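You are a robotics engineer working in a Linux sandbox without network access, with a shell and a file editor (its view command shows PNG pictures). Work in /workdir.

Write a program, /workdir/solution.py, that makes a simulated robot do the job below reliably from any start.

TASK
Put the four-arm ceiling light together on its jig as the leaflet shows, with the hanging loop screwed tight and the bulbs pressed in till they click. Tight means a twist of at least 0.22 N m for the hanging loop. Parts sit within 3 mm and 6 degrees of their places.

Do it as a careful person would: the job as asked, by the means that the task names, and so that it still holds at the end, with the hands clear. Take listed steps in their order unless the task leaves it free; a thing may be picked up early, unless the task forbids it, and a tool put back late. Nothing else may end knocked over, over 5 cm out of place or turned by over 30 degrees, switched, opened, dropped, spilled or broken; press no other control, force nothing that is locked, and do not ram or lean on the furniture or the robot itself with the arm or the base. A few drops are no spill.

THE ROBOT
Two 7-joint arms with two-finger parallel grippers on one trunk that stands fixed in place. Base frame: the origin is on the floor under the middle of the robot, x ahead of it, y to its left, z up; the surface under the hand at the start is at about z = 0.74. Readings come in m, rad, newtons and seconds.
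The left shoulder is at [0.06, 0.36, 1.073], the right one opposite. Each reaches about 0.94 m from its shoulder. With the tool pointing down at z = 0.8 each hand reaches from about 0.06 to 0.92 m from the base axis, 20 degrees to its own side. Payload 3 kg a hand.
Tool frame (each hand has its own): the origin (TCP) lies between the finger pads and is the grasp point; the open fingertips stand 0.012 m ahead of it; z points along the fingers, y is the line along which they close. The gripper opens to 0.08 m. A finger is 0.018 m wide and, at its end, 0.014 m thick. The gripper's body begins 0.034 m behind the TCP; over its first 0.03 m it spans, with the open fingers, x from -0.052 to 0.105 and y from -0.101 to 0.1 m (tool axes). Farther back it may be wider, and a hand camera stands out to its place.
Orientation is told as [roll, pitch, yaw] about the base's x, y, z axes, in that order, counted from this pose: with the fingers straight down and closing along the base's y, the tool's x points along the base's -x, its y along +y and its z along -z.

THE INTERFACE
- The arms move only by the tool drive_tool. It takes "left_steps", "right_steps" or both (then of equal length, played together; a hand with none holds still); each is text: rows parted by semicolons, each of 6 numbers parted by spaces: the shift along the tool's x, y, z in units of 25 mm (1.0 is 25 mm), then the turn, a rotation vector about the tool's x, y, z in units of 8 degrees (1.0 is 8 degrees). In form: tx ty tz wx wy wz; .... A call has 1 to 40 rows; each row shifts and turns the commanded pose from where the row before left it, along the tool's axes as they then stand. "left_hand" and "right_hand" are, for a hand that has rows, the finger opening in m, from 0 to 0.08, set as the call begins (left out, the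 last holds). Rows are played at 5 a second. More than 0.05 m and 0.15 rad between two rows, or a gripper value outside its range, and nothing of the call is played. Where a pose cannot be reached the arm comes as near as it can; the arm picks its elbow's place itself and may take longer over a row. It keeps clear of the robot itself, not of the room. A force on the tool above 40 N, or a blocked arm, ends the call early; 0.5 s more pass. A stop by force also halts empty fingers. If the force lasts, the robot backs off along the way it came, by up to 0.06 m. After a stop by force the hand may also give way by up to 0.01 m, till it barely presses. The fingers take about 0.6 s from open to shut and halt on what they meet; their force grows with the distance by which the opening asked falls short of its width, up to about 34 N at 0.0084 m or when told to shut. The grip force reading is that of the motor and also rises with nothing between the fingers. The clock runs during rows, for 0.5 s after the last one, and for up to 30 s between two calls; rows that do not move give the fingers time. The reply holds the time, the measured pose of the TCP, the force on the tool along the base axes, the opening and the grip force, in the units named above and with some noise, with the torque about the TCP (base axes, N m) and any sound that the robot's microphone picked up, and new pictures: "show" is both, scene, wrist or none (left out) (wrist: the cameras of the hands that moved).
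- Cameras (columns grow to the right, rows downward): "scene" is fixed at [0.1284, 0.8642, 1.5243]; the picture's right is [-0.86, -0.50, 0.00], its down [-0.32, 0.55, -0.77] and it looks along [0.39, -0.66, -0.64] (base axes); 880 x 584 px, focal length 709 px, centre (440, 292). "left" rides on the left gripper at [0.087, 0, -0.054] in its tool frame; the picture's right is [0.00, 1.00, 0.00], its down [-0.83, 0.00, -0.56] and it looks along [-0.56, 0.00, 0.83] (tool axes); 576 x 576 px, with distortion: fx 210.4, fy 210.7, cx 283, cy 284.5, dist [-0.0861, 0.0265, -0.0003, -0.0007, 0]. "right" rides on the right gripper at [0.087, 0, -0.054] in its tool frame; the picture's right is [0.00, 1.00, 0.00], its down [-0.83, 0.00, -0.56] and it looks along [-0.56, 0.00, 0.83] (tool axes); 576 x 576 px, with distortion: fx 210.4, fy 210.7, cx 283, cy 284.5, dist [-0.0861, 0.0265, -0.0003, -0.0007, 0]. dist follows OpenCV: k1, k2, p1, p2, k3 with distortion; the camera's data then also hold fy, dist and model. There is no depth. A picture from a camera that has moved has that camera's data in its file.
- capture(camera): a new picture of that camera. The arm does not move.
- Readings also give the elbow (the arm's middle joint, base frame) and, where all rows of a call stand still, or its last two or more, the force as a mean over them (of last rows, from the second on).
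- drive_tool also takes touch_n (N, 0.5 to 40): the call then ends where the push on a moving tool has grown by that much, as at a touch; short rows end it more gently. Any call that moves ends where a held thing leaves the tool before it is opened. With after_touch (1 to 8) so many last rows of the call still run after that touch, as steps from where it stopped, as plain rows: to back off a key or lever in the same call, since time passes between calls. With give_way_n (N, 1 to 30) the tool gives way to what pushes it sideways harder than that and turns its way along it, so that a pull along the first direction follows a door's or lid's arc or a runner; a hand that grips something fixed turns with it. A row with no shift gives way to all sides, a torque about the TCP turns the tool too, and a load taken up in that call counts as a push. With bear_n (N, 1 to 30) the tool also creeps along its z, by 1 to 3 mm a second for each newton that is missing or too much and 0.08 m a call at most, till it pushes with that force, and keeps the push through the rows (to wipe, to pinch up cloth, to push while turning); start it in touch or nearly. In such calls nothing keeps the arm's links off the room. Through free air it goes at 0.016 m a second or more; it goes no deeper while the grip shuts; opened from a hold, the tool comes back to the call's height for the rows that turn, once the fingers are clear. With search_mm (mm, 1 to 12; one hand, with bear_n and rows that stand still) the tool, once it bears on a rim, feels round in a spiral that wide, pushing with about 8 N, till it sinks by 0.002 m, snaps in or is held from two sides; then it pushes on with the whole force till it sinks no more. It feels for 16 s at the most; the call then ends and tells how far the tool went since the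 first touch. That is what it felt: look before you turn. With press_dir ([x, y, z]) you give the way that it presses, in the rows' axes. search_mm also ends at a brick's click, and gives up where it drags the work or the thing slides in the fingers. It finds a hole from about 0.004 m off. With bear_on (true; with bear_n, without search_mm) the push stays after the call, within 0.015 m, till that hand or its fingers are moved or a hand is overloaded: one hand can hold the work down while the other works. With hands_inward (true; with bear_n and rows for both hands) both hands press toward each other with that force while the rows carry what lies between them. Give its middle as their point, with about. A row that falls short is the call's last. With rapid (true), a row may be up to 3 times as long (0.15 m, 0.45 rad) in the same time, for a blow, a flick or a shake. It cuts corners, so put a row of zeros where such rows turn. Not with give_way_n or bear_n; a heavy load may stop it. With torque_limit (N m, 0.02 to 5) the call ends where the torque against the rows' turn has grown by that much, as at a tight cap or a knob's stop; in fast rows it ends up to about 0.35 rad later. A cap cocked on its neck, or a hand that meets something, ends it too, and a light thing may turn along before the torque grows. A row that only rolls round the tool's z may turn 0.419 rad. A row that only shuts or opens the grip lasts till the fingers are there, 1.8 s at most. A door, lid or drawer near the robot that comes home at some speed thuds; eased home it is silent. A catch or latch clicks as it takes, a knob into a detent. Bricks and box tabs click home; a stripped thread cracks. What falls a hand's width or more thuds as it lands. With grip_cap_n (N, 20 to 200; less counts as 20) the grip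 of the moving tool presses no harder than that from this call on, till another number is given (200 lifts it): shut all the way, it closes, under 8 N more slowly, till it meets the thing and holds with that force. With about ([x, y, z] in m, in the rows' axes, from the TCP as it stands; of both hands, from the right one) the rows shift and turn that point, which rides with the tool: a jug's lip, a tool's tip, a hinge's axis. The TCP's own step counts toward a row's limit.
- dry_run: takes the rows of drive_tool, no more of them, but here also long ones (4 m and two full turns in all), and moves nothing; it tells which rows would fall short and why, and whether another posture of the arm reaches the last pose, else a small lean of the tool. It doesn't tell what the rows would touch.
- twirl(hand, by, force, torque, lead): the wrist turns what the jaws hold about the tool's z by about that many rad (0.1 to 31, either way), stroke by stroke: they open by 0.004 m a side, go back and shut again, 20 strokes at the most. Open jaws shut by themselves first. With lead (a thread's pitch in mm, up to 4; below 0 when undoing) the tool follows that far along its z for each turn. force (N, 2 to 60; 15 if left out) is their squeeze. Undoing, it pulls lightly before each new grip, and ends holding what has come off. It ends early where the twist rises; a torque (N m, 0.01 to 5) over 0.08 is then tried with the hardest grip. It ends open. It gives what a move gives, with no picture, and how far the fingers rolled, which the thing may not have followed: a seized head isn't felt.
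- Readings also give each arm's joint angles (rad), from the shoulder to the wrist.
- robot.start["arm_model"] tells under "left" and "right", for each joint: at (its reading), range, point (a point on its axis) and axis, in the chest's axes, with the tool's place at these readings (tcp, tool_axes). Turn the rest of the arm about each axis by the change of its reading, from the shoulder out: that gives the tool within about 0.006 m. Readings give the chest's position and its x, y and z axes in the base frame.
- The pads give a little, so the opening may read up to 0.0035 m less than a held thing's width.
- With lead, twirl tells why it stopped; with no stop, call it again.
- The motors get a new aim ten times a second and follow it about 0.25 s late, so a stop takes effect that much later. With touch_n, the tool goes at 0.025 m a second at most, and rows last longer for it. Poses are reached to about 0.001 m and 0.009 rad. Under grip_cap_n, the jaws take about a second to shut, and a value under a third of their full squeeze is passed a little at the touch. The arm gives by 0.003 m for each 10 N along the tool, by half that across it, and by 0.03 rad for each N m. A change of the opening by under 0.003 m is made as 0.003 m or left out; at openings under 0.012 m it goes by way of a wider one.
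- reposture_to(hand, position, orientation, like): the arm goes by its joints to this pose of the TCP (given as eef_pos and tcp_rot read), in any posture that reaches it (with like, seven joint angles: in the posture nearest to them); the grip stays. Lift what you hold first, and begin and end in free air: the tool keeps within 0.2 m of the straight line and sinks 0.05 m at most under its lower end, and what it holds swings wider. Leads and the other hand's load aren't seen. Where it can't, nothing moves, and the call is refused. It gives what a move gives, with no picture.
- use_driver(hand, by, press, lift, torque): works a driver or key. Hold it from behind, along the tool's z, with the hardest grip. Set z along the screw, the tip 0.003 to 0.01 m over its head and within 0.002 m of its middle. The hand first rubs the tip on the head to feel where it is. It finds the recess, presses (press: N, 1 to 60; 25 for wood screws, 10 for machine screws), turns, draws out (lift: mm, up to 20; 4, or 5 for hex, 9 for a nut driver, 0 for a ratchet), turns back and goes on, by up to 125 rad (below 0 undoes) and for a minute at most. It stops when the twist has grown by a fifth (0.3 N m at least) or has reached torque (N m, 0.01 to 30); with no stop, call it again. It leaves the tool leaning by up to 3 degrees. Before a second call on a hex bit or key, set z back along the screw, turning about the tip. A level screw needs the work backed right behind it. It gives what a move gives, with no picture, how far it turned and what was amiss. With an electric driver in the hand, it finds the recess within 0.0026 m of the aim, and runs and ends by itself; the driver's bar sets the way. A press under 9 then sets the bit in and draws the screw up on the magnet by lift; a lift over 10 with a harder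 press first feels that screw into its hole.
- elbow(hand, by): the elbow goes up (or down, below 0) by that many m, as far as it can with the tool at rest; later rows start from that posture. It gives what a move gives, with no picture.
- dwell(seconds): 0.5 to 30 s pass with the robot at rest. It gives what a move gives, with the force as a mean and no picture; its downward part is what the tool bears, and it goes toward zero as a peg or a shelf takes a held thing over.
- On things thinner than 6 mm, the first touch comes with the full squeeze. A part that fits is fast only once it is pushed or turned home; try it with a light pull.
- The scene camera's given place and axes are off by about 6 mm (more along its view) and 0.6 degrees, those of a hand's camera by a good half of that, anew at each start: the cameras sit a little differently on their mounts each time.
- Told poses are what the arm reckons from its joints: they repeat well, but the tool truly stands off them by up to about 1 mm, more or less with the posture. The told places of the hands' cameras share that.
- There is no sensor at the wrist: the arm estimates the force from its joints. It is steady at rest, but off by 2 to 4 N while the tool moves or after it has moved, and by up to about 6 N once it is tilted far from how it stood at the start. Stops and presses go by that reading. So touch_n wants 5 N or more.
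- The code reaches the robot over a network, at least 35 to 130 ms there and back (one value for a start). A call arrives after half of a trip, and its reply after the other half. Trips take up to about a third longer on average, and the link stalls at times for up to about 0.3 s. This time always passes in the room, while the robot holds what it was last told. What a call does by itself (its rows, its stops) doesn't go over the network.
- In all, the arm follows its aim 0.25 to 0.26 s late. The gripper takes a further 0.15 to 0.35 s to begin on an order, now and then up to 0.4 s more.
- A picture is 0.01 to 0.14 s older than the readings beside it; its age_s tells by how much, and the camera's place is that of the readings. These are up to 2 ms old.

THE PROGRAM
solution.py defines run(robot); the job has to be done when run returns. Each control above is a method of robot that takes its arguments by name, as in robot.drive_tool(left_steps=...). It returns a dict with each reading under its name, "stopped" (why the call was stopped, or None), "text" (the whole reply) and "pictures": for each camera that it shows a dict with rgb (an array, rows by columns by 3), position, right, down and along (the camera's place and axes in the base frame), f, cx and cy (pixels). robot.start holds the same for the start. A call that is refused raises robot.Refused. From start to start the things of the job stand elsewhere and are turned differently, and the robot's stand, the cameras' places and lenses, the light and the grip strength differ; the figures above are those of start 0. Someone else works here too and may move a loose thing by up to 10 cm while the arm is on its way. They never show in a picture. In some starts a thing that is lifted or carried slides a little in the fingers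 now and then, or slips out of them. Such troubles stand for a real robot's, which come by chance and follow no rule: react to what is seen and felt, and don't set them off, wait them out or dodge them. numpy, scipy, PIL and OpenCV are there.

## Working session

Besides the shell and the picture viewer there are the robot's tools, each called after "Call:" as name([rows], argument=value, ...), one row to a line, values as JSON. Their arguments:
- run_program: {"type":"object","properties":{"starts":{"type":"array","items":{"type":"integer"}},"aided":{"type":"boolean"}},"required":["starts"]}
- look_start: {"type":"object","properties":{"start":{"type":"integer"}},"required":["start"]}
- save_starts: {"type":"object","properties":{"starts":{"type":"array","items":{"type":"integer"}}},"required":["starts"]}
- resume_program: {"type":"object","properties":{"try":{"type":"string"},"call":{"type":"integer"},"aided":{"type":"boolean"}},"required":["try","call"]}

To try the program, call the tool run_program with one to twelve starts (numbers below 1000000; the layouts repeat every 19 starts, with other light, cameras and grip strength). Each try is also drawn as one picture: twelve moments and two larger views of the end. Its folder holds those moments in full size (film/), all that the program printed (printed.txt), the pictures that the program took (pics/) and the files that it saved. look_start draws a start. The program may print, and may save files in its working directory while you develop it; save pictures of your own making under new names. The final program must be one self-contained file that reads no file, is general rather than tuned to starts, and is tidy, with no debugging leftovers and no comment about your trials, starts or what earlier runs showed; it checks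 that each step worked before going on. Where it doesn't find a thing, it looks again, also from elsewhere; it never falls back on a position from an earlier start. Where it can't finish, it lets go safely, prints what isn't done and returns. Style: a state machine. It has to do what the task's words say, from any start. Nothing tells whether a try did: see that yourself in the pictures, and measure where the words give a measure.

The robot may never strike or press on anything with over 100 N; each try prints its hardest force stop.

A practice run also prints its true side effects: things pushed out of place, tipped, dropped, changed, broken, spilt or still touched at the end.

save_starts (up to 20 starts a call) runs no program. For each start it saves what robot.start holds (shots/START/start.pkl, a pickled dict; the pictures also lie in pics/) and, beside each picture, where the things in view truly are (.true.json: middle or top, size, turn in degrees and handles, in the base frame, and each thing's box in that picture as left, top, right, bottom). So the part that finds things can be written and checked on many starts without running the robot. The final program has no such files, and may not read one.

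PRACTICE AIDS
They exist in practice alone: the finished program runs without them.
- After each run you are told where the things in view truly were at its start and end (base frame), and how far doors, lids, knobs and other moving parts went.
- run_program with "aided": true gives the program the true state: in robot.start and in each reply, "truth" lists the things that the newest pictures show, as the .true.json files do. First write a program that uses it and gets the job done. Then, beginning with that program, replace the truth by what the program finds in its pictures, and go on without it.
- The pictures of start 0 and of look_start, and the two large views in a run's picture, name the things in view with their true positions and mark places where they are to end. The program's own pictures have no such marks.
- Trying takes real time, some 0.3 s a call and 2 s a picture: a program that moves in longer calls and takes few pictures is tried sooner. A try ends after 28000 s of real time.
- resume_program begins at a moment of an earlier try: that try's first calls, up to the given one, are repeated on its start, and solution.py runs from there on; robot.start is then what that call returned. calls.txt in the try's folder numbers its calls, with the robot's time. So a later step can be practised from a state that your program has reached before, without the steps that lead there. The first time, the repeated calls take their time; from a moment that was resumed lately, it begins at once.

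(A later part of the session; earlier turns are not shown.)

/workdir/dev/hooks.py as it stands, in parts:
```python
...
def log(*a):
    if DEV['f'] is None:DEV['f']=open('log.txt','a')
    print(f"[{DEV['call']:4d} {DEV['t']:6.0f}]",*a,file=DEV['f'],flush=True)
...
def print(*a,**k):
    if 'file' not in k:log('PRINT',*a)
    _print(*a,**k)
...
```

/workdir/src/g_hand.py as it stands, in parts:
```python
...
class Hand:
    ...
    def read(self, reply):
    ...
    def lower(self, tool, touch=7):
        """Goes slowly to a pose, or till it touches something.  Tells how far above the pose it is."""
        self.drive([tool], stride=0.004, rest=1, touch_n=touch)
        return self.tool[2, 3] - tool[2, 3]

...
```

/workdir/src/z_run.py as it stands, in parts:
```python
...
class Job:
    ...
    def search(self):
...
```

```bash
cd /workdir; sed -n '228,281p' runs/024_start0/moves.txt | sed -e "s/'q'.*//" | cut -c1-215; echo; sed -n '261,$p' runs/024_start0/log.txt | grep -v -E "^\S+ +\S+ +\S+ (APPROACH|GRASP|CARRY|INSERT|RELEASE|CHOOSE)$" | cut -c1-170 | tail -95
```

```text
[ 228  688.9] drive l 1 {'left_hand': 0.0} -> [700.5 130.6 929.8] [ 0.3  0.1 45.1] F [-4.   1.  -0.7] T [0.18, -0.14, -0.02] w 5.1 q [0.129, 0.565, 0.253, 1.653, -0.168, 0.949, 1.23] 
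[ 229  694.7] drive l 18 {'torque_limit': 0.28} -> [699.5 129.6 929.2] [  -0.3    0.1 -135.1] F [-4.5  0.   1.1] T [0.03, -0.01, 0.09] w 5.1 q [-0.297, 0.719, 0.792, 1.634, -0.579, 1.042, -1.681] 
[ 230  696.6] drive l 1 {'left_hand': 0.046} -> [700.6 130.4 929.5] [  -0.3    0.1 -135.2] F [-0.8  0.  -0.1] T [-0.02, 0.11, 0.06] w 46.2 q [-0.297, 0.721, 0.792, 1.63, -0.579, 1.044, -1.684] 
[ 231  699.0] drive l 9 {} -> [701.2 131.  930.4] [ 0.4  0.2 45.3] F [-0.5  0.  -1.2] T [0.0, 0.05, -0.02] w 46.2 q [0.138, 0.565, 0.243, 1.649, -0.159, 0.955, 1.229] 
[ 232  699.8] drive l 1 {} -> [700.8 130.3 929.3] [ 0.4  0.2 44.8] F [-0.7  0.5 -0.9] T [0.02, 0.06, -0.04] w 46.2 q [0.138, 0.569, 0.244, 1.649, -0.161, 0.953, 1.22] 
[ 233  701.3] drive l 1 {'left_hand': 0.0} -> [700.4 130.6 929.3] [ 0.5  0.2 44.8] F [-1.9  1.3 -0.5] T [0.03, 0.02, -0.02] w 5.4 q [0.138, 0.567, 0.244, 1.651, -0.161, 0.951, 1.222] 
[ 234  707.5] drive l 18 {'torque_limit': 0.28} -> [699.5 129.6 928.8] [  -0.4    0.1 -135. ] F [-4.5 -2.1  1.6] T [0.14, 0.11, 0.03] w 5.1 q [-0.288, 0.716, 0.782, 1.634, -0.571, 1.04, -1.682] 
[ 235  709.4] drive l 1 {'left_hand': 0.046} -> [700.3 130.  929.5] [  -0.3    0.2 -135.2] F [-2.4 -1.   0.5] T [0.03, 0.09, 0.04] w 45.9 q [-0.288, 0.716, 0.782, 1.632, -0.572, 1.04, -1.688] 
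[ 236  711.8] drive l 9 {} -> [701.  130.1 929.7] [ 0.  -0.2 45.3] F [-1.8 -1.7  1.2] T [0.12, 0.14, 0.08] w 45.9 q [0.124, 0.565, 0.26, 1.658, -0.175, 0.939, 1.239] 
[ 237  712.6] drive l 1 {} -> [700.8 130.2 929.4] [ 0.  -0.2 44.8] F [-1.3 -1.7  1.1] T [0.17, 0.18, 0.11] w 45.9 q [0.122, 0.565, 0.262, 1.658, -0.176, 0.939, 1.232] 
[ 238  713.8] drive l 1 {'left_hand': 0.0} -> [700.5 130.6 929.4] [ 0.1 -0.2 44.8] F [-2.  -0.8  1.3] T [0.12, 0.15, 0.1] w 5.4 q [0.122, 0.565, 0.262, 1.66, -0.176, 0.941, 1.232] 
[ 239  716.6] drive l 18 {'torque_limit': 0.28} -> [700.6 129.3 929.1] [  0.1   0.3 -47.6] F [-1.4  0.2  0.9] T [0.08, 0.35, 0.01] w 5.4 q [-0.105, 0.625, 0.539, 1.646, -0.375, 0.979, -0.265] ['stopped in row 10 (le
[ 240  717.6] drive l 2 {} -> [700.6 129.3 929.1] [  0.1   0.3 -47.5] F [-0.8 -0.1  0.9] T [-0.09, 0.23, 0.02] w 5.4 q [-0.103, 0.625, 0.539, 1.646, -0.375, 0.979, -0.264] 
[ 241  718.6] drive l 9 {'torque_limit': 0.28} -> [700.5 129.3 929.1] [  0.1   0.3 -53.5] F [ 0.9 -0.2  0. ] T [0.27, 0.16, -0.08] w 5.4 q [-0.112, 0.628, 0.55, 1.644, -0.384, 0.983, -0.363] ['stopped in row 2 (left
[ 242  719.6] drive l 2 {} -> [700.5 129.3 929.1] [  0.2   0.3 -53.5] F [ 0.4 -0.6  0.3] T [0.13, 0.16, -0.03] w 5.4 q [-0.112, 0.628, 0.55, 1.644, -0.386, 0.983, -0.363] 
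[ 243  720.9] drive l 9 {'torque_limit': 0.28} -> [700.2 129.2 929.1] [  0.3   0.5 -73.4] F [-1.6 -1.7 -0.2] T [0.44, 0.15, -0.15] w 5.4 q [-0.152, 0.642, 0.6, 1.646, -0.428, 0.99, -0.684] ['stopped in row 3 (left h
[ 244  721.9] drive l 2 {} -> [700.2 129.2 929.1] [  0.2   0.5 -73.2] F [-0.8 -2.3 -0.3] T [0.49, 0.16, -0.06] w 5.4 q [-0.15, 0.642, 0.6, 1.646, -0.428, 0.99, -0.681] 
[ 245  722.9] drive l 9 {'torque_limit': 0.28} -> [700.1 129.2 929.1] [  0.3   0.6 -76.5] F [-2.7 -0.1 -0.8] T [0.19, -0.03, -0.29] w 5.4 q [-0.154, 0.642, 0.604, 1.646, -0.433, 0.991, -0.735] ['stopped in row 2 (le
[ 246  723.9] drive l 2 {} -> [700.1 129.2 929.1] [  0.3   0.6 -76.4] F [-2.1 -0.5 -0.5] T [0.19, -0.05, -0.23] w 5.4 q [-0.154, 0.642, 0.604, 1.646, -0.433, 0.99, -0.735] 
[ 247  725.1] drive l 3 {} -> [700.1 129.2 929.1] [  0.3   0.5 -76.4] F [-2.1 -0.5 -0.4] T [0.22, 0.06, -0.27] w 5.4 q [-0.154, 0.642, 0.604, 1.646, -0.433, 0.99, -0.733] 
[ 248  726.3] drive l 3 {} -> [700.1 129.3 929.1] [  0.3   0.6 -78.2] F [-2.3 -1.1 -0.2] T [0.22, -0.02, 0.12] w 5.4 q [-0.157, 0.644, 0.609, 1.646, -0.438, 0.99, -0.763] 
[ 249  727.5] drive l 3 {} -> [700.1 129.3 929.1] [  0.3   0.6 -78.4] F [-1.3 -1.5 -0.4] T [0.01, -0.12, 0.05] w 5.4 q [-0.157, 0.644, 0.609, 1.646, -0.438, 0.991, -0.764] 
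[ 250  728.7] drive l 3 {} -> [700.1 129.3 929.1] [  0.5   0.6 -80.3] F [ 0.  -2.1 -1.4] T [0.13, -0.09, 0.2] w 5.4 q [-0.161, 0.644, 0.613, 1.648, -0.443, 0.988, -0.796] 
[ 251  729.9] drive l 3 {} -> [700.1 129.3 929. ] [  0.5   0.6 -80.5] F [-1.3 -1.  -0.9] T [0.03, -0.1, 0.15] w 5.4 q [-0.162, 0.644, 0.614, 1.648, -0.443, 0.988, -0.798] 
[ 252  731.1] drive l 3 {} -> [700.1 129.3 929. ] [  0.3   0.5 -82.7] F [ 0.  -1.7 -1.3] T [0.19, -0.1, 0.26] w 5.4 q [-0.168, 0.648, 0.621, 1.648, -0.447, 0.991, -0.836] 
[ 253  732.3] drive l 3 {} -> [700.1 129.3 929. ] [  0.3   0.5 -82.8] F [-1.8 -0.6 -0.8] T [0.02, -0.17, 0.21] w 5.4 q [-0.168, 0.648, 0.621, 1.648, -0.447, 0.991, -0.838] 
[ 254  733.5] drive l 3 {} -> [700.1 129.3 929. ] [  0.5   0.6 -84.7] F [-0.7 -1.3 -1. ] T [0.24, -0.12, 0.26] w 5.4 q [-0.171, 0.648, 0.625, 1.649, -0.452, 0.988, -0.867] 
[ 255  734.7] drive l 3 {} -> [700.1 129.3 929. ] [  0.5   0.6 -84.9] F [-2.1 -0.6 -0.5] T [0.07, -0.21, 0.18] w 5.4 q [-0.171, 0.648, 0.627, 1.649, -0.452, 0.988, -0.869] 
[ 256  735.9] drive l 3 {} -> [700.1 129.2 929. ] [  0.4   0.5 -87. ] F [-2.6 -0.4 -0.9] T [0.02, -0.31, 0.24] w 5.4 q [-0.176, 0.651, 0.632, 1.648, -0.456, 0.991, -0.906] 
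[ 257  737.1] drive l 3 {} -> [700.1 129.2 929. ] [  0.4   0.5 -87.1] F [-2.4 -0.8 -0.4] T [0.13, -0.25, 0.2] w 5.4 q [-0.176, 0.651, 0.634, 1.648, -0.456, 0.991, -0.908] 
[ 258  738.3] drive l 3 {} -> [700.2 129.4 929. ] [  0.6   0.6 -89.2] F [-0.7 -2.3 -0.3] T [0.09, -0.17, 0.25] w 5.4 q [-0.182, 0.651, 0.637, 1.651, -0.463, 0.988, -0.939] 
[ 259  739.5] drive l 3 {} -> [700.2 129.4 929. ] [  0.6   0.5 -89.3] F [-1.9 -1.4  0.1] T [0.24, -0.06, 0.24] w 5.4 q [-0.182, 0.651, 0.639, 1.651, -0.463, 0.988, -0.941] 
[ 260  740.8] drive l 3 {} -> [700.2 129.4 929. ] [  0.4   0.4 -91.4] F [-0.6 -2.6  1.1] T [0.3, -0.05, 0.28] w 5.4 q [-0.187, 0.654, 0.646, 1.649, -0.464, 0.991, -0.979] 
[ 261  742.0] drive l 3 {} -> [700.2 129.4 929. ] [  0.4   0.4 -91.5] F [-1.5 -1.9  1.5] T [-0.01, -0.13, 0.23] w 5.4 q [-0.187, 0.654, 0.646, 1.649, -0.464, 0.991, -0.979] 
[ 262  743.1] drive l 3 {} -> [700.2 129.4 929. ] [  0.4   0.7 -93.6] F [-2.9 -0.5  2.1] T [0.06, -0.14, 0.33] w 5.4 q [-0.188, 0.656, 0.649, 1.648, -0.471, 0.995, -1.012] 
[ 263  744.4] drive l 3 {} -> [700.2 129.4 929. ] [  0.4   0.7 -93.7] F [-1.7 -1.3  1.8] T [0.17, -0.14, 0.24] w 5.4 q [-0.19, 0.656, 0.649, 1.648, -0.471, 0.993, -1.012] 
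[ 264  745.6] drive l 3 {} -> [700.1 129.4 929. ] [  0.3   0.6 -96. ] F [-2.6 -0.6  2.1] T [0.05, -0.13, 0.4] w 5.4 q [-0.195, 0.658, 0.656, 1.648, -0.475, 0.997, -1.052] 
[ 265  746.8] drive l 3 {} -> [700.1 129.3 929. ] [  0.3   0.6 -96.1] F [-1.6 -1.4  2. ] T [0.22, -0.11, 0.3] w 5.4 q [-0.195, 0.658, 0.656, 1.648, -0.475, 0.995, -1.054] 
[ 266  748.0] drive l 3 {} -> [700.1 129.3 929. ] [  0.3   0.5 -98.4] F [-2.2 -1.3  1.1] T [0.16, -0.08, 0.35] w 5.4 q [-0.201, 0.661, 0.663, 1.648, -0.48, 0.997, -1.093] 
[ 267  749.2] drive l 3 {} -> [700.1 129.3 929. ] [  0.3   0.5 -98.5] F [-1.8 -1.4  1.2] T [0.06, -0.08, 0.27] w 5.4 q [-0.201, 0.661, 0.663, 1.649, -0.48, 0.995, -1.093] 
[ 268  750.4] drive l 3 {} -> [700.1 129.3 929. ] [   0.4    0.7 -100.4] F [-1.4 -2.   0.9] T [0.31, -0.02, 0.42] w 5.4 q [-0.202, 0.661, 0.667, 1.648, -0.487, 0.997, -1.121] 
[ 269  751.6] drive l 3 {} -> [700.1 129.3 929. ] [   0.4    0.7 -100.5] F [-2.1 -1.1  1.2] T [0.25, -0.03, 0.31] w 5.4 q [-0.204, 0.661, 0.667, 1.649, -0.487, 0.995, -1.124] 
[ 270  752.8] drive l 3 {} -> [700.  129.3 929. ] [   0.4    0.6 -102.8] F [-1.2 -1.5  0. ] T [0.04, 0.0, 0.37] w 5.8 q [-0.209, 0.663, 0.674, 1.649, -0.49, 0.995, -1.161] 
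[ 271  754.0] drive l 3 {} -> [700.  129.3 929. ] [   0.4    0.6 -102.8] F [-1.1 -1.8  0.1] T [0.05, 0.0, 0.33] w 5.4 q [-0.209, 0.663, 0.675, 1.649, -0.49, 0.995, -1.162] 
[ 272  755.2] drive l 3 {} -> [700.  129.3 929. ] [   0.1    0.6 -105.2] F [-2.  -1.5  0.3] T [0.21, -0.06, 0.48] w 5.8 q [-0.213, 0.668, 0.681, 1.646, -0.494, 1.004, -1.203] 
[ 273  756.4] drive l 3 {} -> [700.  129.3 929. ] [   0.1    0.5 -105.3] F [-2.1 -1.5  0.3] T [0.22, -0.04, 0.45] w 5.8 q [-0.215, 0.668, 0.681, 1.646, -0.492, 1.004, -1.204] 
[ 274  757.6] drive l 3 {} -> [700.  129.3 929. ] [   0.2    0.7 -107.3] F [-2.6 -0.2  0.5] T [-0.09, -0.18, 0.53] w 5.8 q [-0.216, 0.67, 0.686, 1.646, -0.501, 1.004, -1.234] 
[ 275  758.9] drive l 3 {} -> [700.  129.3 929. ] [   0.3    0.7 -107.3] F [-2.6 -0.6  0.5] T [0.21, -0.19, 0.5] w 5.8 q [-0.218, 0.67, 0.686, 1.648, -0.499, 1.002, -1.236] 
[ 276  760.0] drive l 3 {} -> [700.  129.2 929. ] [   0.3    0.6 -109.4] F [-2.9 -1.4  0.4] T [0.31, -0.17, 0.59] w 6.1 q [-0.223, 0.672, 0.693, 1.648, -0.504, 1.002, -1.271] 
[ 277  761.3] drive l 3 {} -> [699.9 129.2 929. ] [   0.3    0.6 -109.5] F [-2.5 -1.4  0.2] T [0.07, -0.2, 0.57] w 5.8 q [-0.223, 0.672, 0.693, 1.648, -0.503, 1.0, -1.271] 
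[ 278  763.1] drive l 4 {'left_hand': 0.046} -> [700.  129.1 929. ] [  -0.1    0.9 -110.5] F [-1.9 -0.9 -0. ] T [0.11, -0.08, -0.02] w 45.9 q [-0.22, 0.675, 0.693, 1.641, -0.508, 1.012, -1.286] 
[ 279  764.5] drive l 4 {} -> [699.8 128.9 973.9] [  -0.1    0.9 -110.5] F [-0.9  0.5 -0.4] T [0.08, 0.09, -0.07] w 45.9 q [-0.234, 0.616, 0.721, 1.611, -0.463, 1.089, -1.312] 
[ 280  765.5] drive l 2 {'show': 'wrist'} -> [699.8 128.9 973.8] [  -0.1    0.9 -110.5] F [-1.   0.6 -0.2] T [0.07, 0.07, -0.07] w 45.9 q [-0.234, 0.616, 0.721, 1.611, -0.463, 1.091, -1.312] 
[ 281  773.4] drive l 31 {'left_hand': 0.0714} -> [460.  -32.7 825.9] [  0.1  19.9 -44.5] F [ 0.1  0.5 -0.2] T [0.13, 0.25, 0.05] w 71.7 q [0.283, 0.654, 0.539, 1.868, -0.36, 1.086, 0.237] 

[ 444   1322]     seat sup 0.60 moved [0.3 0.5 0. ] [0. 0. 0.] [782.2 211.9 808. ]
[ 446   1324]     lower gap 0.1 xy [-1.4 -0.8] F [-1.8 -1.1 -0.6] 
[ 447   1325]     hold True sup 0.63 moved [-0.2 -0.1  0. ] [-0.  -0.1  0. ] ERR [-0.2 -0.7 -0.5] tilt 0.2/0
[ 447   1325]     seat sup 0.62 moved [0.2 0.6 0. ] [0.  0.  0.1] [782.2 212.1 808. ]
[ 448   1326]     lower gap 0.6 xy [-1.2 -0.9] F [-2.2 -0.7  0. ] 
[ 449   1330]     lower gap 3.7 xy [-0.5 -0.9] F [-2.6 -0.4  4.1] 
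[ 452   1334]     seat sup 0.61 moved [-0.9 -0.9 -0. ] [ 0.   0.  -0.1] [781.1 210.6 808. ]
[ 452   1334]     support TUBE [781.2 210.8 828.7] 0.69 ERR [ 0.2 -1.1 -0.4] tilt 0.6/0
[ 452   1334]   MOVE left BULB [ 439.8 -161.5  752.4] cost 0.3 along 29 aside 0 skew 0 pitch 45 open 39 yaw -149 -> SEAT [619.3 211.4 839.5] cpu 0.3
[ 455   1351]     support BULB [ 439.3 -161.7  752.5] 0.69 ERR [ 0.3 -0.1  0.5] tilt 94.5/94
[ 457   1356]     lower gap 2.1 xy [-2.9  0.4] F [-2.3  2.1 -1.6] 
[ 458   1357]     grip w 22.8
[ 462   1375]     hold True sup 0.55 moved [-0.2  0.1 -0.2] [0.6 0.1 0. ] ERR [-0.4 -1.3 -0.1] tilt 0.4/3
[ 462   1375]     seat sup 0.67 moved [0.9 0.2 0.2] [ 0.   0.  -0.3] [620.2 211.6 839.7]
[ 463   1376]     lower gap 2.0 xy [-0.8 -0.3] F [-2.3 -0.4  2.9] 
[ 464   1377]     hold True sup 0.60 moved [ 0.  -0.1 -0.2] [0.5 0.1 0. ] ERR [ 0.4 -0.6  0.4] tilt 0.3/2
[ 464   1377]     seat sup 0.70 moved [1.  0.2 0.3] [ 0.   0.  -0.3] [620.3 211.6 839.8]
[ 465   1379]     lower gap 2.2 xy [-1.  -0.4] F [-2.1  0.1  2.8] 
[ 466   1380]     lower gap 5.6 xy [-0.4 -0.6] F [-3.4 -1.3  3.8] stop
[ 466   1380] PRESS
[ 469   1384]    ! ['heard: snap']
[ 473   1389]     seat sup 0.63 moved [1.  0.3 0.1] [ 0.   0.  -0.5] [620.3 211.7 839.6]
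[ 473   1389]     support BULB [620.6 211.8 868.9] 0.68 ERR [ 0.6 -0.2 -0.2] tilt 0.2/0
[ 473   1389]   MOVE right BULB [ 829.2 -335.9  752.6] cost 3.2 along 28 aside 0 skew 25 pitch 0 open 45 yaw -12 -> ASIDE [660.  -50.9 752.3] cpu 3.1
[ 479   1428]     support BULB [ 827.6 -335.4  753.2] 0.65 ERR [ 110.4 -150.1    1.2] tilt 91.3/89
[ 481   1433]     lower gap 1.4 xy [ 1.4 -2.2] F [-0.4  0.7  1.3] 
[ 482   1435]     grip w 25.8
[ 485   1447] SET_DOWN
[ 486   1450]     lower gap 5.0 xy [ 4.2 -0.8] F [-0.7  1.   0.9] stop
[ 489   1454]     support BULB [666.3 -78.9 752.6] 0.73 ERR [-51.8 108.3   0.7] tilt 90.8/89
[ 489   1454]   MOVE right BULB [666.3 -78.9 752.6] cost 0.5 along 29 aside 0 skew 0 pitch 35 open 39 yaw -86 -> SEAT [619.4  48.8 839.5] cpu 0.2
[ 491   1462]     support BULB [666.3 -77.9 752.7] 0.63 ERR [-51.8 109.2   0.7] tilt 91.8/89
[ 493   1467]     lower gap -0.1 xy [0.3 1.1] F [-0.8  0.5  1.1] 
[ 494   1469]     grip w 22.8
[ 498   1481]     hold True sup 0.51 moved [-0.7  0.  -0.1] [-0.  -0.9 -0. ] ERR [  -0.6 -162.6   28.5] tilt 0.8/0
[ 498   1481]     seat sup 0.61 moved [-1.3  1.7  0.2] [ 0.   0.  -0.3] [618.1  50.5 839.7]
[ 499   1482]     lower gap -0.6 xy [0.3 0.8] F [-1.3  1.4  0.4] 
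[ 500   1484]     hold True sup 0.60 moved [-0.2  0.1  0.2] [-0.3 -0.7  0. ] ERR [  -1.6 -160.8   16.8] tilt 0.6/0
[ 500   1484]     seat sup 0.71 moved [-1.3  2.4  0.2] [ 0.   0.  -0.5] [618.   51.1 839.7]
[ 501   1485]     lower gap -0.3 xy [-0.3  1. ] F [-0.5  1.2  1.2] 
[ 502   1486]     lower gap 5.3 xy [0.1 0.1] F [-1.3  1.   3.2] stop
[ 502   1486] PRESS
[ 506   1491]    ! ['heard: snap']
[ 510   1496]     seat sup 0.59 moved [-2.2  1.1  0.3] [ 0.   0.  -0.3] [617.1  49.9 839.8]
[ 510   1496]     support BULB [618.3  49.5 869.2] 0.71 ERR [  -1.7 -162.5    0.1] tilt 0.8/0
[ 510   1496]   MOVE right BULB [ 717.8 -185.4  752.7] cost 3.6 along 29 aside 0 skew 90 pitch 0 open 73 yaw -260 -> ASIDE [ 654.6 -165.2  752.3] cpu 1.7
[ 512   1506]     support BULB [ 718.  -185.9  752.6] 0.68 ERR [1.1 0.3 0.6] tilt 89.2/89
[ 514   1511]     lower gap -0.9 xy [0.4 0.1] F [0.  1.1 2. ] 
[ 515   1512]     grip w 55.1
[ 517   1520] SET_DOWN
[ 518   1522]     lower gap 4.4 xy [-0.3  0.8] F [-0.4  0.7  0.9] stop
[ 521   1526]     support BULB [ 639.  -138.6  752.5] 0.67 ERR [-0.4  0.5  0.5] tilt 89.4/89
[ 521   1526]   MOVE right BULB [ 639.  -138.6  752.5] cost 0.4 along 29 aside 0 skew 0 pitch 35 open 39 yaw -241 -> SEAT [782.   48.8 839.5] cpu 0.2
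[ 523   1533]     support BULB [ 639.7 -139.   752.7] 0.63 ERR [0.2 0.  0.7] tilt 89.0/89
[ 525   1538]     lower gap 0.2 xy [ 0.1 -0.9] F [1.3 0.6 0.4] 
[ 526   1539]     grip w 22.8
[ 530   1554]     hold True sup 0.54 moved [0.1 0.3 0.6] [ 0.  -0.7  0. ] ERR [-0.1  0.  -0. ] tilt 0.4/0
[ 530   1554]     seat sup 0.56 moved [-1.9 -0.   0.3] [ 0.   0.  -0.5] [780.1  48.8 839.8]
[ 532   1556]     lower gap -0.2 xy [ 0.7 -0.8] F [-0.7 -0.5  0.9] 
[ 533   1557]     hold True sup 0.56 moved [ 0.1 -0.2 -0.5] [-0.2  0.6 -0. ] ERR [ 0.  -0.3 -0.5] tilt 0.8/1
[ 533   1557]     seat sup 0.63 moved [-1.5  0.7  0.1] [ 0.   0.  -0.5] [780.5  49.5 839.6]
[ 534   1558]     lower gap 0.6 xy [ 1.  -0.6] F [-0.9 -0.1  0.8] 
[ 535   1559]     lower gap 13.0 xy [ 0.9 -1.5] F [-0.7  0.8  0.8] stop
[ 536   1569]    ! ['the right tool went since the first touch: [-0.0008, 0.0009, 0.0001]', 'stopped in row 2 (right hand): it sank and bears again, or is held from two s
[ 537   1570]     lower gap 4.9 xy [ 0.4 -0.1] F [-1.5  1.3 10.1] 
[ 537   1570] PRESS
[ 539   1572]    ! ['heard: snap']
[ 543   1577]     seat sup 0.60 moved [0.1 1.7 0.1] [0.  0.  0.3] [782.1  50.5 839.6]
[ 543   1577]     support BULB [781.6  50.1 869.2] 0.58 ERR [0.6 1.1 0.1] tilt 0.6/0
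[ 543   1577]   MOVE right BULB [ 883.1 -138.9  752.6] cost 6.1 along 29 aside 0 skew 90 pitch 35 open 73 yaw -175 -> ASIDE [ 665.2 -125.4  752.3] cpu 1.0
[ 545   1587]     support BULB [ 883.3 -138.6  752.7] 0.68 ERR [0.2 0.6 0.8] tilt 93.3/94
[ 547   1592]     lower gap -0.8 xy [-0.1  0. ] F [-0.7 -0.4  0.6] 
[ 548   1594]     grip w 55.1
[ 551   1609] SET_DOWN
[ 552   1612]     lower gap 6.5 xy [ 0.  -0.2] F [1.2 0.2 0.5] stop
[ 555   1616]     support BULB [ 637.4 -138.8  752.4] 0.69 ERR [1.3 0.8 0.4] tilt 90.1/94
[ 555   1616]   MOVE left BULB [ 637.4 -138.8  752.4] cost 0.4 along 29 aside 0 skew 0 pitch 45 open 39 yaw -149 -> SEAT [782.  211.4 839.5] cpu 0.2
[ 561   1656]     support BULB [ 637.4 -140.1  752.4] 0.66 ERR [ 1.3 -0.5  0.4] tilt 91.1/94
[ 563   1661]     lower gap 1.3 xy [-2.4 -2. ] F [-2.9  0.1 -2.5] 
[ 564   1662]     grip w 22.8
[ 568   1678]     hold True sup 0.56 moved [-0.9  0.5 -0.5] [0.  0.8 0. ] ERR [ 0.8 -0.4 -0.1] tilt 0.6/3
[ 568   1678]     seat sup 0.75 moved [ 0.1 -1.   0.3] [ 0.   0.  -0.5] [782.1 210.5 839.8]
[ 570   1680]     lower gap -0.0 xy [-1.  -2.1] F [-2.4  0.4  0.8] 
[ 571   1681]     hold True sup 0.62 moved [ 0.3 -0.1 -0.7] [-0.   1.7  0. ] ERR [ 1.  -0.7  0.6] tilt 1.8/3
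[ 571   1681]     seat sup 0.67 moved [ 0.2 -1.1  0.1] [ 0.   0.  -0.4] [782.2 210.3 839.6]
[ 573   1683]     lower gap 0.5 xy [-1.  -1.7] F [-2.5 -0.9  0. ] 
[ 574   1685]     lower gap 6.0 xy [-0.4 -0.7] F [-3.1  0.3  0.3] stop
[ 574   1685] PRESS
[ 578   1690]    ! ['heard: snap']
[ 582   1694]     seat sup 0.72 moved [ 0.5 -1.1  0. ] [ 0.   0.  -0.5] [782.5 210.3 839.5]
[ 582   1694]     support BULB [782.5 210.4 868.7] 0.6 ERR [ 1.5 -0.6 -0.4] tilt 0.1/0
[ 582   1694] INSPECT
[ 582   1694] FINISH
[ 586   1719] PRINT The light is put together.
[ 586   1719] END real 1363 cpu 96 mem 299
```

```bash
cd /workdir; cat > dev/sum.py <<'E'
import sys,glob,re
v='-v' in sys.argv
for a in [a for a in sys.argv[1:] if a[0]!='-']:
  for d in sorted(glob.glob(f'/workdir/runs/{a}*' if 'start' not in a else f'/workdir/runs/{a}'),key=lambda d:int(d.split('start')[1])):
    try:L=open(d+'/log.txt').read().split('\n')
    except OSError:continue
    mv=[l for l in L if 'MOVE' in l]
    print('==',d.split('/')[-1],len(mv),'moves',sum('ASIDE' in l for l in mv),'aside',sum('snap' in l for l in L),'snaps',L[-2][:70])
    st='';cur=''
    for l in L:
        m=re.match(r'\[ *(\d+) +(\d+)\] (.*)',l)
        if not m:
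            if l:print('      ',l[:160])
            continue
        c,t,b=m.groups();b=re.sub(r' +',' ',b.strip());show=False
        if b.isupper() and b.replace('_','').isalpha():
            show=(b in('SEARCH','SURVEY') and st!='') or (b=='CHOOSE' and st in('APPROACH','GRASP')) or (b=='CARRY' and st in('INSERT','CARRY'));st=b
        elif b.startswith('MOVE'):
            cur=b;show=v
        elif b.startswith('!'):show='snap' not in b and 'torque grew' not in b;b=b[:130]
        elif b.startswith(('PRINT','ROUTE','REFUSED','Traceback','NOTE')):show='put together' not in b
        elif b.startswith('missing'):show='{} cal 2' not in b
        elif b.startswith(('support','hold','seat')):
            s=re.search(r'sup (\d\.\d+)|\] (\d\.\d+|None)',b);x=s.group(1) or s.group(2);show=(x=='None' or float(x)<0.42) and st not in('SEARCH','SURVEY')
        if show:
            if cur and not v:print('   >',re.sub(r' cpu.*| aside 0| skew 0| open \d+','',cur));cur=''
            print('    ',c,st[:5].lower(),b[:150])
E
python dev/sum.py 024; grep -c . runs/024_start1/log.txt; grep -A3 TIGHTEN runs/024_start1/log.txt | cut -c1-100;  grep -E "torque grew" runs/024_start1/moves.txt | sed -e "s/'q'.*//" | cut -c1-135; du -sh runs/024*; free -m
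```

```text
== 024_start0 25 moves 4 aside 4 snaps [ 586   1719] END real 1363 cpu 96 mem 299
   > MOVE left LOOP [576.3 451.8 747.6] cost 0.5 along 8 pitch 45 yaw -119 -> SEAT [700.7 130.1 884. ]
     146 carry ! ['heard: thud', 'stopped in row 7 (left hand): the held thing left the tool; the commanded pose is now the measured one']
     146 carry ROUTE FAILED left [700.7 136.4 918.4] stopped in row 7 (left hand): the held thing left the tool; the commanded pose is now the measured one
     147 carry PRINT The hanging loop slipped out of the fingers.
     148 searc SEARCH
   > MOVE right DISH [615.9 -39.8 747.1] cost 0.6 along 17 pitch -20 yaw -240 -> SEAT [619.3 211.4 804. ]
     307 choos CHOOSE
   > MOVE right DISH [615.5 -39.1 747.1] cost 0.6 along 17 pitch -20 yaw 90 -> SEAT [619.3 211.4 804. ]
     309 appro support DISH [615.5 -39.1 747.1] 0.03 ERR [79.5 16.9 0. ] tilt 0.0/0
     309 searc SEARCH
   > MOVE right BULB [ 639. -138.6 752.5] cost 0.4 along 29 pitch 35 yaw -241 -> SEAT [782. 48.8 839.5]
     536 inser ! ['the right tool went since the first touch: [-0.0008, 0.0009, 0.0001]', 'stopped in row 2 (right hand): it sank and bears again
== 024_start1 24 moves 6 aside 4 snaps [ 613   1911] END real 1579 cpu 98 mem 308
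   > MOVE left LOOP [732.9 498.9 747.5] cost 0.4 along 8 pitch 45 yaw -92 -> SEAT [699.6 29.4 884. ]
     216 inser ! ['the left tool went since the first touch: [-0.0005, 0.0006, 0.0001]', 'stopped in row 2 (left hand): it sank and bears again, 
   > MOVE right DISH [478.6 277.9 747.1] cost 0.4 along 17 pitch 0 yaw 45 -> SEAT [618.4 110.8 804. ]
     326 inser hold True sup 0.41 moved [ 1.8 -0. 4. ] [0.2 3.6 0. ] ERR [ 2. -0.8 2.8] tilt 3.8/3
     328 inser hold True sup 0.41 moved [-0.1 0.1 0.1] [ 0. -0.1 0. ] ERR [ 2.6 -1. 2.1] tilt 0.1/0
   > MOVE left TUBE [524.5 -42.1 760.6] cost 0.5 along 34 pitch 0 yaw -45 -> SEAT [618.2 -51.8 808. ]
     407 inser ! ['the left tool went since the first touch: [-0.0033, 0.0002, -0.0418]', 'stopped in row 2 (left hand): it sank and bears again,
   > MOVE right TUBE [ 819.7 -460.9 760.6] cost 0.5 along 34 pitch 0 yaw -105 -> SEAT [618.4 110.8 808. ]
     432 inser ! ['the right tool went since the first touch: [0.0026, -0.0042, -0.0418]', 'stopped in row 2 (right hand): it sank and bears agai
   > MOVE left TUBE [ 523.7 -158.6 760.6] cost 0.4 along 34 pitch 0 yaw 0 -> SEAT [781.1 110.6 808. ]
     457 inser ! ['the left tool went since the first touch: [-0.002, -0.0029, -0.0419]', 'stopped in row 2 (left hand): it sank and bears again,
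486
[ 300    956] TIGHTEN
[ 318    979]     support LOOP [699.1  29.5 907.5] 0.71 
[ 318    979] CHOOSE
[ 318    979]   MOVE right DISH [478.6 277.9 747.1] cost 0.4 along 17 aside 0 skew 0 pitch 0 open 71
[ 293  948.6] drive r 18 {'torque_limit': 0.28} -> [702.3  27.1 926.5] [ -0.1   0.2 130.5] F [-1.2  0.7  0.9] T [0.02, 0.05, 0.03] w 5.
[ 295  951.5] drive r 12 {'torque_limit': 0.28} -> [700.3  26.3 926.6] [-0.1  0.1 96.5] F [-0.4 -0.7  0.2] T [0.21, 0.0, -0.07] w 5.3 q
[ 297  953.5] drive r 9 {'torque_limit': 0.28} -> [700.1  26.2 926.6] [-0.1  0.  94.3] F [-0.3 -1.6  1.4] T [0.12, 0.13, 0.0] w 5.3 q [
[ 299  955.4] drive r 9 {'torque_limit': 0.28} -> [699.9  26.2 926.6] [-0.2 -0.2 90.8] F [ 0.4 -0.2  1.8] T [0.03, 0.22, -0.04] w 5.3 q
53M	runs/024_start0
50M	runs/024_start1
               total        used        free      shared  buff/cache   available
Mem:            3984         323        3657          13         226        3661
Swap:              0           0           0
```

```bash
cd /workdir; awk '{c=substr($0,2,4)+0} (c>=205&&c<=222)||(c>=322&&c<=334)||(c>=398&&c<=412)||(c>=423&&c<=436)||(c>=448&&c<=461)' runs/024_start1/log.txt | cut -c1-175; sed -n '403,409p;428,433p' runs/024_start1/moves.txt | sed -e "s/ q .*//" | cut -c1-215
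```

```text
[ 206    727]     lower gap 1.2 xy [ 0.9 -0.2] F [ 0.7 -2.1 -0.5] 
[ 207    729]     grip w 20.2
[ 208    730] CARRY
[ 210    742] INSERT
[ 211    742]     hold True sup 0.68 moved [-0.1 -0.2 -0.9] [-0.8 -0.4 -0.3] 
[ 211    742]     seat sup 0.69 moved [0.7 0.3 0.8] [0. 0. 0.] [700.4  29.7 884.8]
[ 212    744]     lower gap 0.6 xy [-0.3 -0.2] F [-0.7 -3.6 -1.3] 
[ 213    745]     hold True sup 0.71 moved [ 0.3 -0.  -0.2] [-0.7 -0.1 -0.3] 
[ 213    745]     seat sup 0.65 moved [0.7 0.4 0.8] [0. 0. 0.] [700.3  29.8 884.8]
[ 214    746]     lower gap 1.3 xy [-0.3 -0.1] F [-0.4 -3.4 -1.7] 
[ 215    748]     lower gap 15.1 xy [0.1 0.5] F [-1.2 -2.6 -1.5] stop
[ 216    753]    ! ['the left tool went since the first touch: [-0.0005, 0.0006, 0.0001]', 'stopped in row 2 (left hand): it sank and bears again, or is held from two sides; t
[ 217    754]     lower gap 11.4 xy [0. 0.] F [ 0.8 -4.4 -1.8] stop
[ 217    754] RELEASE
[ 220    758]     seat sup 0.74 moved [0.8 0.4 0.9] [ 0.  0. -0.] [700.4  29.8 884.9]
[ 220    758]     support LOOP [699.9  30.4 915. ] 0.64 
[ 220    758] CHOOSE
[ 220    758] SCREW
[ 322    993]     lower gap -2.2 xy [ 0.3 -1.2] F [ 0.6 -1.   1.7] 
[ 323    995]     grip w 55.4
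[ 324    996] CARRY
[ 325   1005] INSERT
[ 326   1006]     hold True sup 0.41 moved [ 1.8 -0.   4. ] [0.2 3.6 0. ] ERR [ 2.  -0.8  2.8] tilt 3.8/3
[ 326   1006]     seat sup 0.74 moved [0.1 0.4 0. ] [ 0.   0.  -0.1] [618.5 111.2 804. ]
[ 327   1007]     lower gap -0.8 xy [ 0.1 -0.1] F [-0.4 -0.9  0.5] 
[ 328   1008]     hold True sup 0.41 moved [-0.1  0.1  0.1] [ 0.  -0.1  0. ] ERR [ 2.6 -1.   2.1] tilt 0.1/0
[ 328   1008]     seat sup 0.75 moved [0.1 0.5 0. ] [ 0.   0.  -0.1] [618.6 111.3 804. ]
[ 329   1009]     lower gap -0.5 xy [ 0.1 -0.6] F [-0.4 -0.2  2.2] 
[ 330   1013]     lower gap 6.4 xy [1.8 0.2] F [-0.5 -0.1  2.1] stop
[ 330   1013] RELEASE
[ 333   1016]     seat sup 0.76 moved [-0.2 -0.4 -0.1] [0.  0.  0.2] [618.2 110.4 803.9]
[ 333   1016]     support DISH [617.6 111.2 810.9] 0.59 ERR [-0.4 -0.8 -0.2] tilt 0.4/0
[ 333   1016] CHOOSE
[ 333   1016]   MOVE left DISH [ 478.4 -314.1  747.1] cost 0.5 along 17 aside 0 skew 0 pitch 20 open 71 yaw -180 -> SEAT [618.2 -51.8 804. ] cpu 0.5
[ 333   1016] APPROACH
[ 398   1252]     lower gap -0.2 xy [ 2.3 -0.3] F [ 2.1 -1.9 -2. ] 
[ 399   1253]     grip w 22.6
[ 400   1255] CARRY
[ 401   1261] INSERT
[ 402   1262]     hold True sup 0.81 moved [ 0.5  0.1 -0.7] [ 0.1 -0.3  0. ] ERR [-0.4 -0.9  0.1] tilt 0.3/0
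[ 402   1262]     seat sup 0.88 moved [0.3 1.2 0. ] [ 0.   0.  -0.3] [618.5 -50.6 808. ]
[ 403   1263]     lower gap 0.2 xy [1.5 0.1] F [-0.5 -0.6 -2.8] 
[ 404   1264]     hold True sup 0.82 moved [ 0.1 -0.5 -0.2] [ 0.1 -0.  -0. ] ERR [-0.7 -1.1  0.1] tilt 0.4/0
[ 404   1264]     seat sup 0.83 moved [0.7 1.  0. ] [ 0.   0.  -0.2] [618.9 -50.9 808. ]
[ 405   1266]     lower gap 0.0 xy [2.5 0.1] F [-0.2 -1.  -2.3] 
[ 406   1267]     lower gap 46.8 xy [ 2.3 -0.2] F [ 0.4 -1.2 -2.2] stop
[ 407   1273]    ! ['the left tool went since the first touch: [-0.0033, 0.0002, -0.0418]', 'stopped in row 2 (left hand): it sank and bears again, or is held from two sides; 
[ 408   1275]     lower gap 4.9 xy [ 0.2 -0.6] F [ 1.8 -1.4 -1.3] stop
[ 408   1275] RELEASE
[ 411   1278]     seat sup 0.81 moved [0.6 1.1 0.1] [ 0.   0.  -0.1] [618.8 -50.8 808.1]
[ 411   1278]     support TUBE [618.9 -50.9 829.1] 0.87 ERR [-0.1  0.  -0. ] tilt 0.3/0
[ 411   1278] CHOOSE
[ 411   1278]   MOVE right TUBE [ 819.7 -460.9  760.6] cost 0.5 along 34 aside 0 skew 0 pitch 0 open 38 yaw -105 -> SEAT [618.4 110.8 808. ] cpu 0.5
[ 411   1278] APPROACH
[ 424   1343] INSERT
[ 425   1344]     hold True sup 0.73 moved [-0.3  0.2  0.1] [-0.1 -0.4  0. ] ERR [-0.  -1.3 -0.4] tilt 0.6/1
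[ 425   1344]     seat sup 0.76 moved [-0.4 -0.3 -0. ] [0.  0.  0.2] [618.1 110.5 808. ]
[ 427   1347]     lower gap 3.3 xy [-1.9  3.2] F [-1.7  0.2  1.9] 
[ 428   1348]     hold True sup 0.71 moved [ 0.3  0.2 -0.2] [-0.1 -0.   0. ] ERR [-0.4 -1.4  0.3] tilt 0.4/1
[ 428   1348]     seat sup 0.78 moved [-0.  -0.5 -0. ] [0.  0.  0.2] [618.4 110.3 808. ]
[ 430   1350]     lower gap 3.7 xy [-1.9  3.4] F [ 0.3 -0.5  0.9] 
[ 431   1351]     lower gap 46.1 xy [-2.5  3.6] F [-1.1 -0.3  2.1] stop
[ 432   1359]    ! ['the right tool went since the first touch: [0.0026, -0.0042, -0.0418]', 'stopped in row 2 (right hand): it sank and bears again, or is held from two sides
[ 433   1360]     lower gap 4.0 xy [0.3 0.2] F [-1.3 -2.   9.2] 
[ 433   1360] RELEASE
[ 436   1364]     seat sup 0.71 moved [-0.3 -0.5  0. ] [0.  0.  0.2] [618.1 110.3 808. ]
[ 436   1364]     support TUBE [618.3 109.9 828.2] 0.59 ERR [-0.8 -1.  -0.9] tilt 0.5/0
[ 436   1364] CHOOSE
[ 436   1364]   MOVE left TUBE [ 523.7 -158.6  760.6] cost 0.4 along 34 aside 0 skew 0 pitch 0 open 38 yaw 0 -> SEAT [781.1 110.6 808. ] cpu 0.6
[ 436   1364] APPROACH
[ 449   1426] INSERT
[ 450   1427]     hold True sup 0.81 moved [ 0.5  0.  -0.4] [-0.1 -0.1  0. ] ERR [ 0.2 -0.4  0.4] tilt 0.3/0
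[ 450   1427]     seat sup 0.82 moved [ 0.8  0.3 -0. ] [ 0.   0.  -0.3] [781.9 110.9 808. ]
[ 452   1430]     lower gap -3.8 xy [1.3 3.9] F [ 1.1 -1.3 -1.8] 
[ 453   1431]     hold True sup 0.78 moved [-0.1 -0.   0.2] [ 0.  -0.3 -0. ] ERR [-0.7 -0.2  0.6] tilt 0.4/0
[ 453   1431]     seat sup 0.81 moved [ 0.8  0.2 -0. ] [ 0.   0.  -0.2] [781.8 110.9 808. ]
[ 455   1433]     lower gap -3.5 xy [1.7 4. ] F [ 0.3 -0.6 -0.4] 
[ 456   1434]     lower gap 46.5 xy [2.  3.8] F [-0.5 -0.4 -1.1] stop
[ 457   1441]    ! ['the left tool went since the first touch: [-0.002, -0.0029, -0.0419]', 'stopped in row 2 (left hand): it sank and bears again, or is held from two sides; 
[ 458   1442]     lower gap 4.2 xy [ 0.3 -0.3] F [-1.6 -1.3  4.8] 
[ 458   1442] RELEASE
[ 461   1446]     seat sup 0.77 moved [0.8 0.3 0. ] [ 0.   0.  -0.2] [781.9 110.9 808. ]
[ 461   1446]     support TUBE [781.8 111.3 829.1] 0.85 ERR [-0.2 -0.7  0. ] tilt 0.5/0
[ 461   1446] CHOOSE
[ 461   1446]   MOVE right TUBE [ 619.6 -319.9  760.6] cost 0.5 along 34 aside 0 skew 0 pitch 20 open 38 yaw 0 -> SEAT [780.9 -52.  808. ] cpu 0.5
[ 461   1446] APPROACH
[ 403 1263.4] drive l 4 {'touch_n': 7} -> [622.5 -49.9 890.3] [-0.3  0.2 15.8] F [-0.5 -0.6 -2.8] T [0.07, -0.37, 0.17] w 22.6
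[ 404 1264.4] drive l 2 {'show': 'wrist'} -> [622.6 -50.  890.5] [-0.3  0.2 15.8] F [-0.5 -0.6 -2.8] T [0.06, -0.37, 0.17] w 22.6
[ 405 1265.6] drive l 2 {'touch_n': 7} -> [623.8 -49.7 886.9] [-0.1  0.5 16.2] F [-0.2 -1.  -2.3] T [0.12, -0.23, 0.1] w 22.6
[ 406 1266.9] drive l 14 {'touch_n': 7} -> [623.6 -50.  883.7] [ 0.   0.5 16.2] F [ 0.4 -1.2 -2.2] T [0.24, -0.17, 0.06] w 22.6
[ 407 1273.2] drive l 2 {'bear_n': 8, 'search_mm': 4, 'press_dir': [-0.009, 0.0, 1.0]} -> [620.8 -49.8 841.8] [-0.3  0.1 16.2] F [ 0.7 -0.7  2.3] T [0.24, 0.08, 0.05] w 22.6
[ 408 1274.6] drive l 3 {'touch_n': 10} -> [621.  -50.4 841.8] [ 0.   0.4 15.7] F [ 1.8 -1.4 -1.3] T [0.21, 0.05, 0.07] w 22.6
[ 409 1275.8] drive l 1 {'left_hand': 0.0375} -> [621.  -50.4 841.8] [ 0.   0.4 15.7] F [ 2.1 -1.4 -1.7] T [0.21, 0.06, 0.06] w 37.4
[ 428 1347.8] drive r 2 {'show': 'wrist'} -> [619.8 113.7 895. ] [ -0.8   0.8 180. ] F [-1.7  0.2  1.9] T [0.07, -0.26, 0.09] w 22.6
[ 429 1348.8] drive r 1 {} -> [619.7 113.7 894.9] [ -0.8   0.8 180. ] F [-1.7  0.2  1.9] T [0.07, -0.27, 0.09] w 22.6
[ 430 1349.8] drive r 2 {'touch_n': 7} -> [619.7 113.9 891.9] [ -0.8   0.8 180. ] F [ 0.3 -0.5  0.9] T [0.17, -0.02, 0.07] w 22.6
[ 431 1351.2] drive r 14 {'touch_n': 7} -> [619.1 114.1 884.3] [ -0.8   0.8 180. ] F [-1.1 -0.3  2.1] T [0.11, -0.1, 0.2] w 22.6
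[ 432 1359.2] drive r 2 {'bear_n': 8, 'search_mm': 4, 'press_dir': [-0.014, 0.014, 0.9998]} -> [621.8 109.8 842.3] [ -0.7   1.  179.9] F [-1.3 -1.1  6.7] T [0.15, -0.08, 0.16] w 22.6
[ 433 1360.4] drive r 3 {'touch_n': 10} -> [622.1 110.  842.2] [ -0.7   1.  179.9] F [-1.3 -2.   9.2] T [0.07, 0.04, 0.17] w 22.6
```

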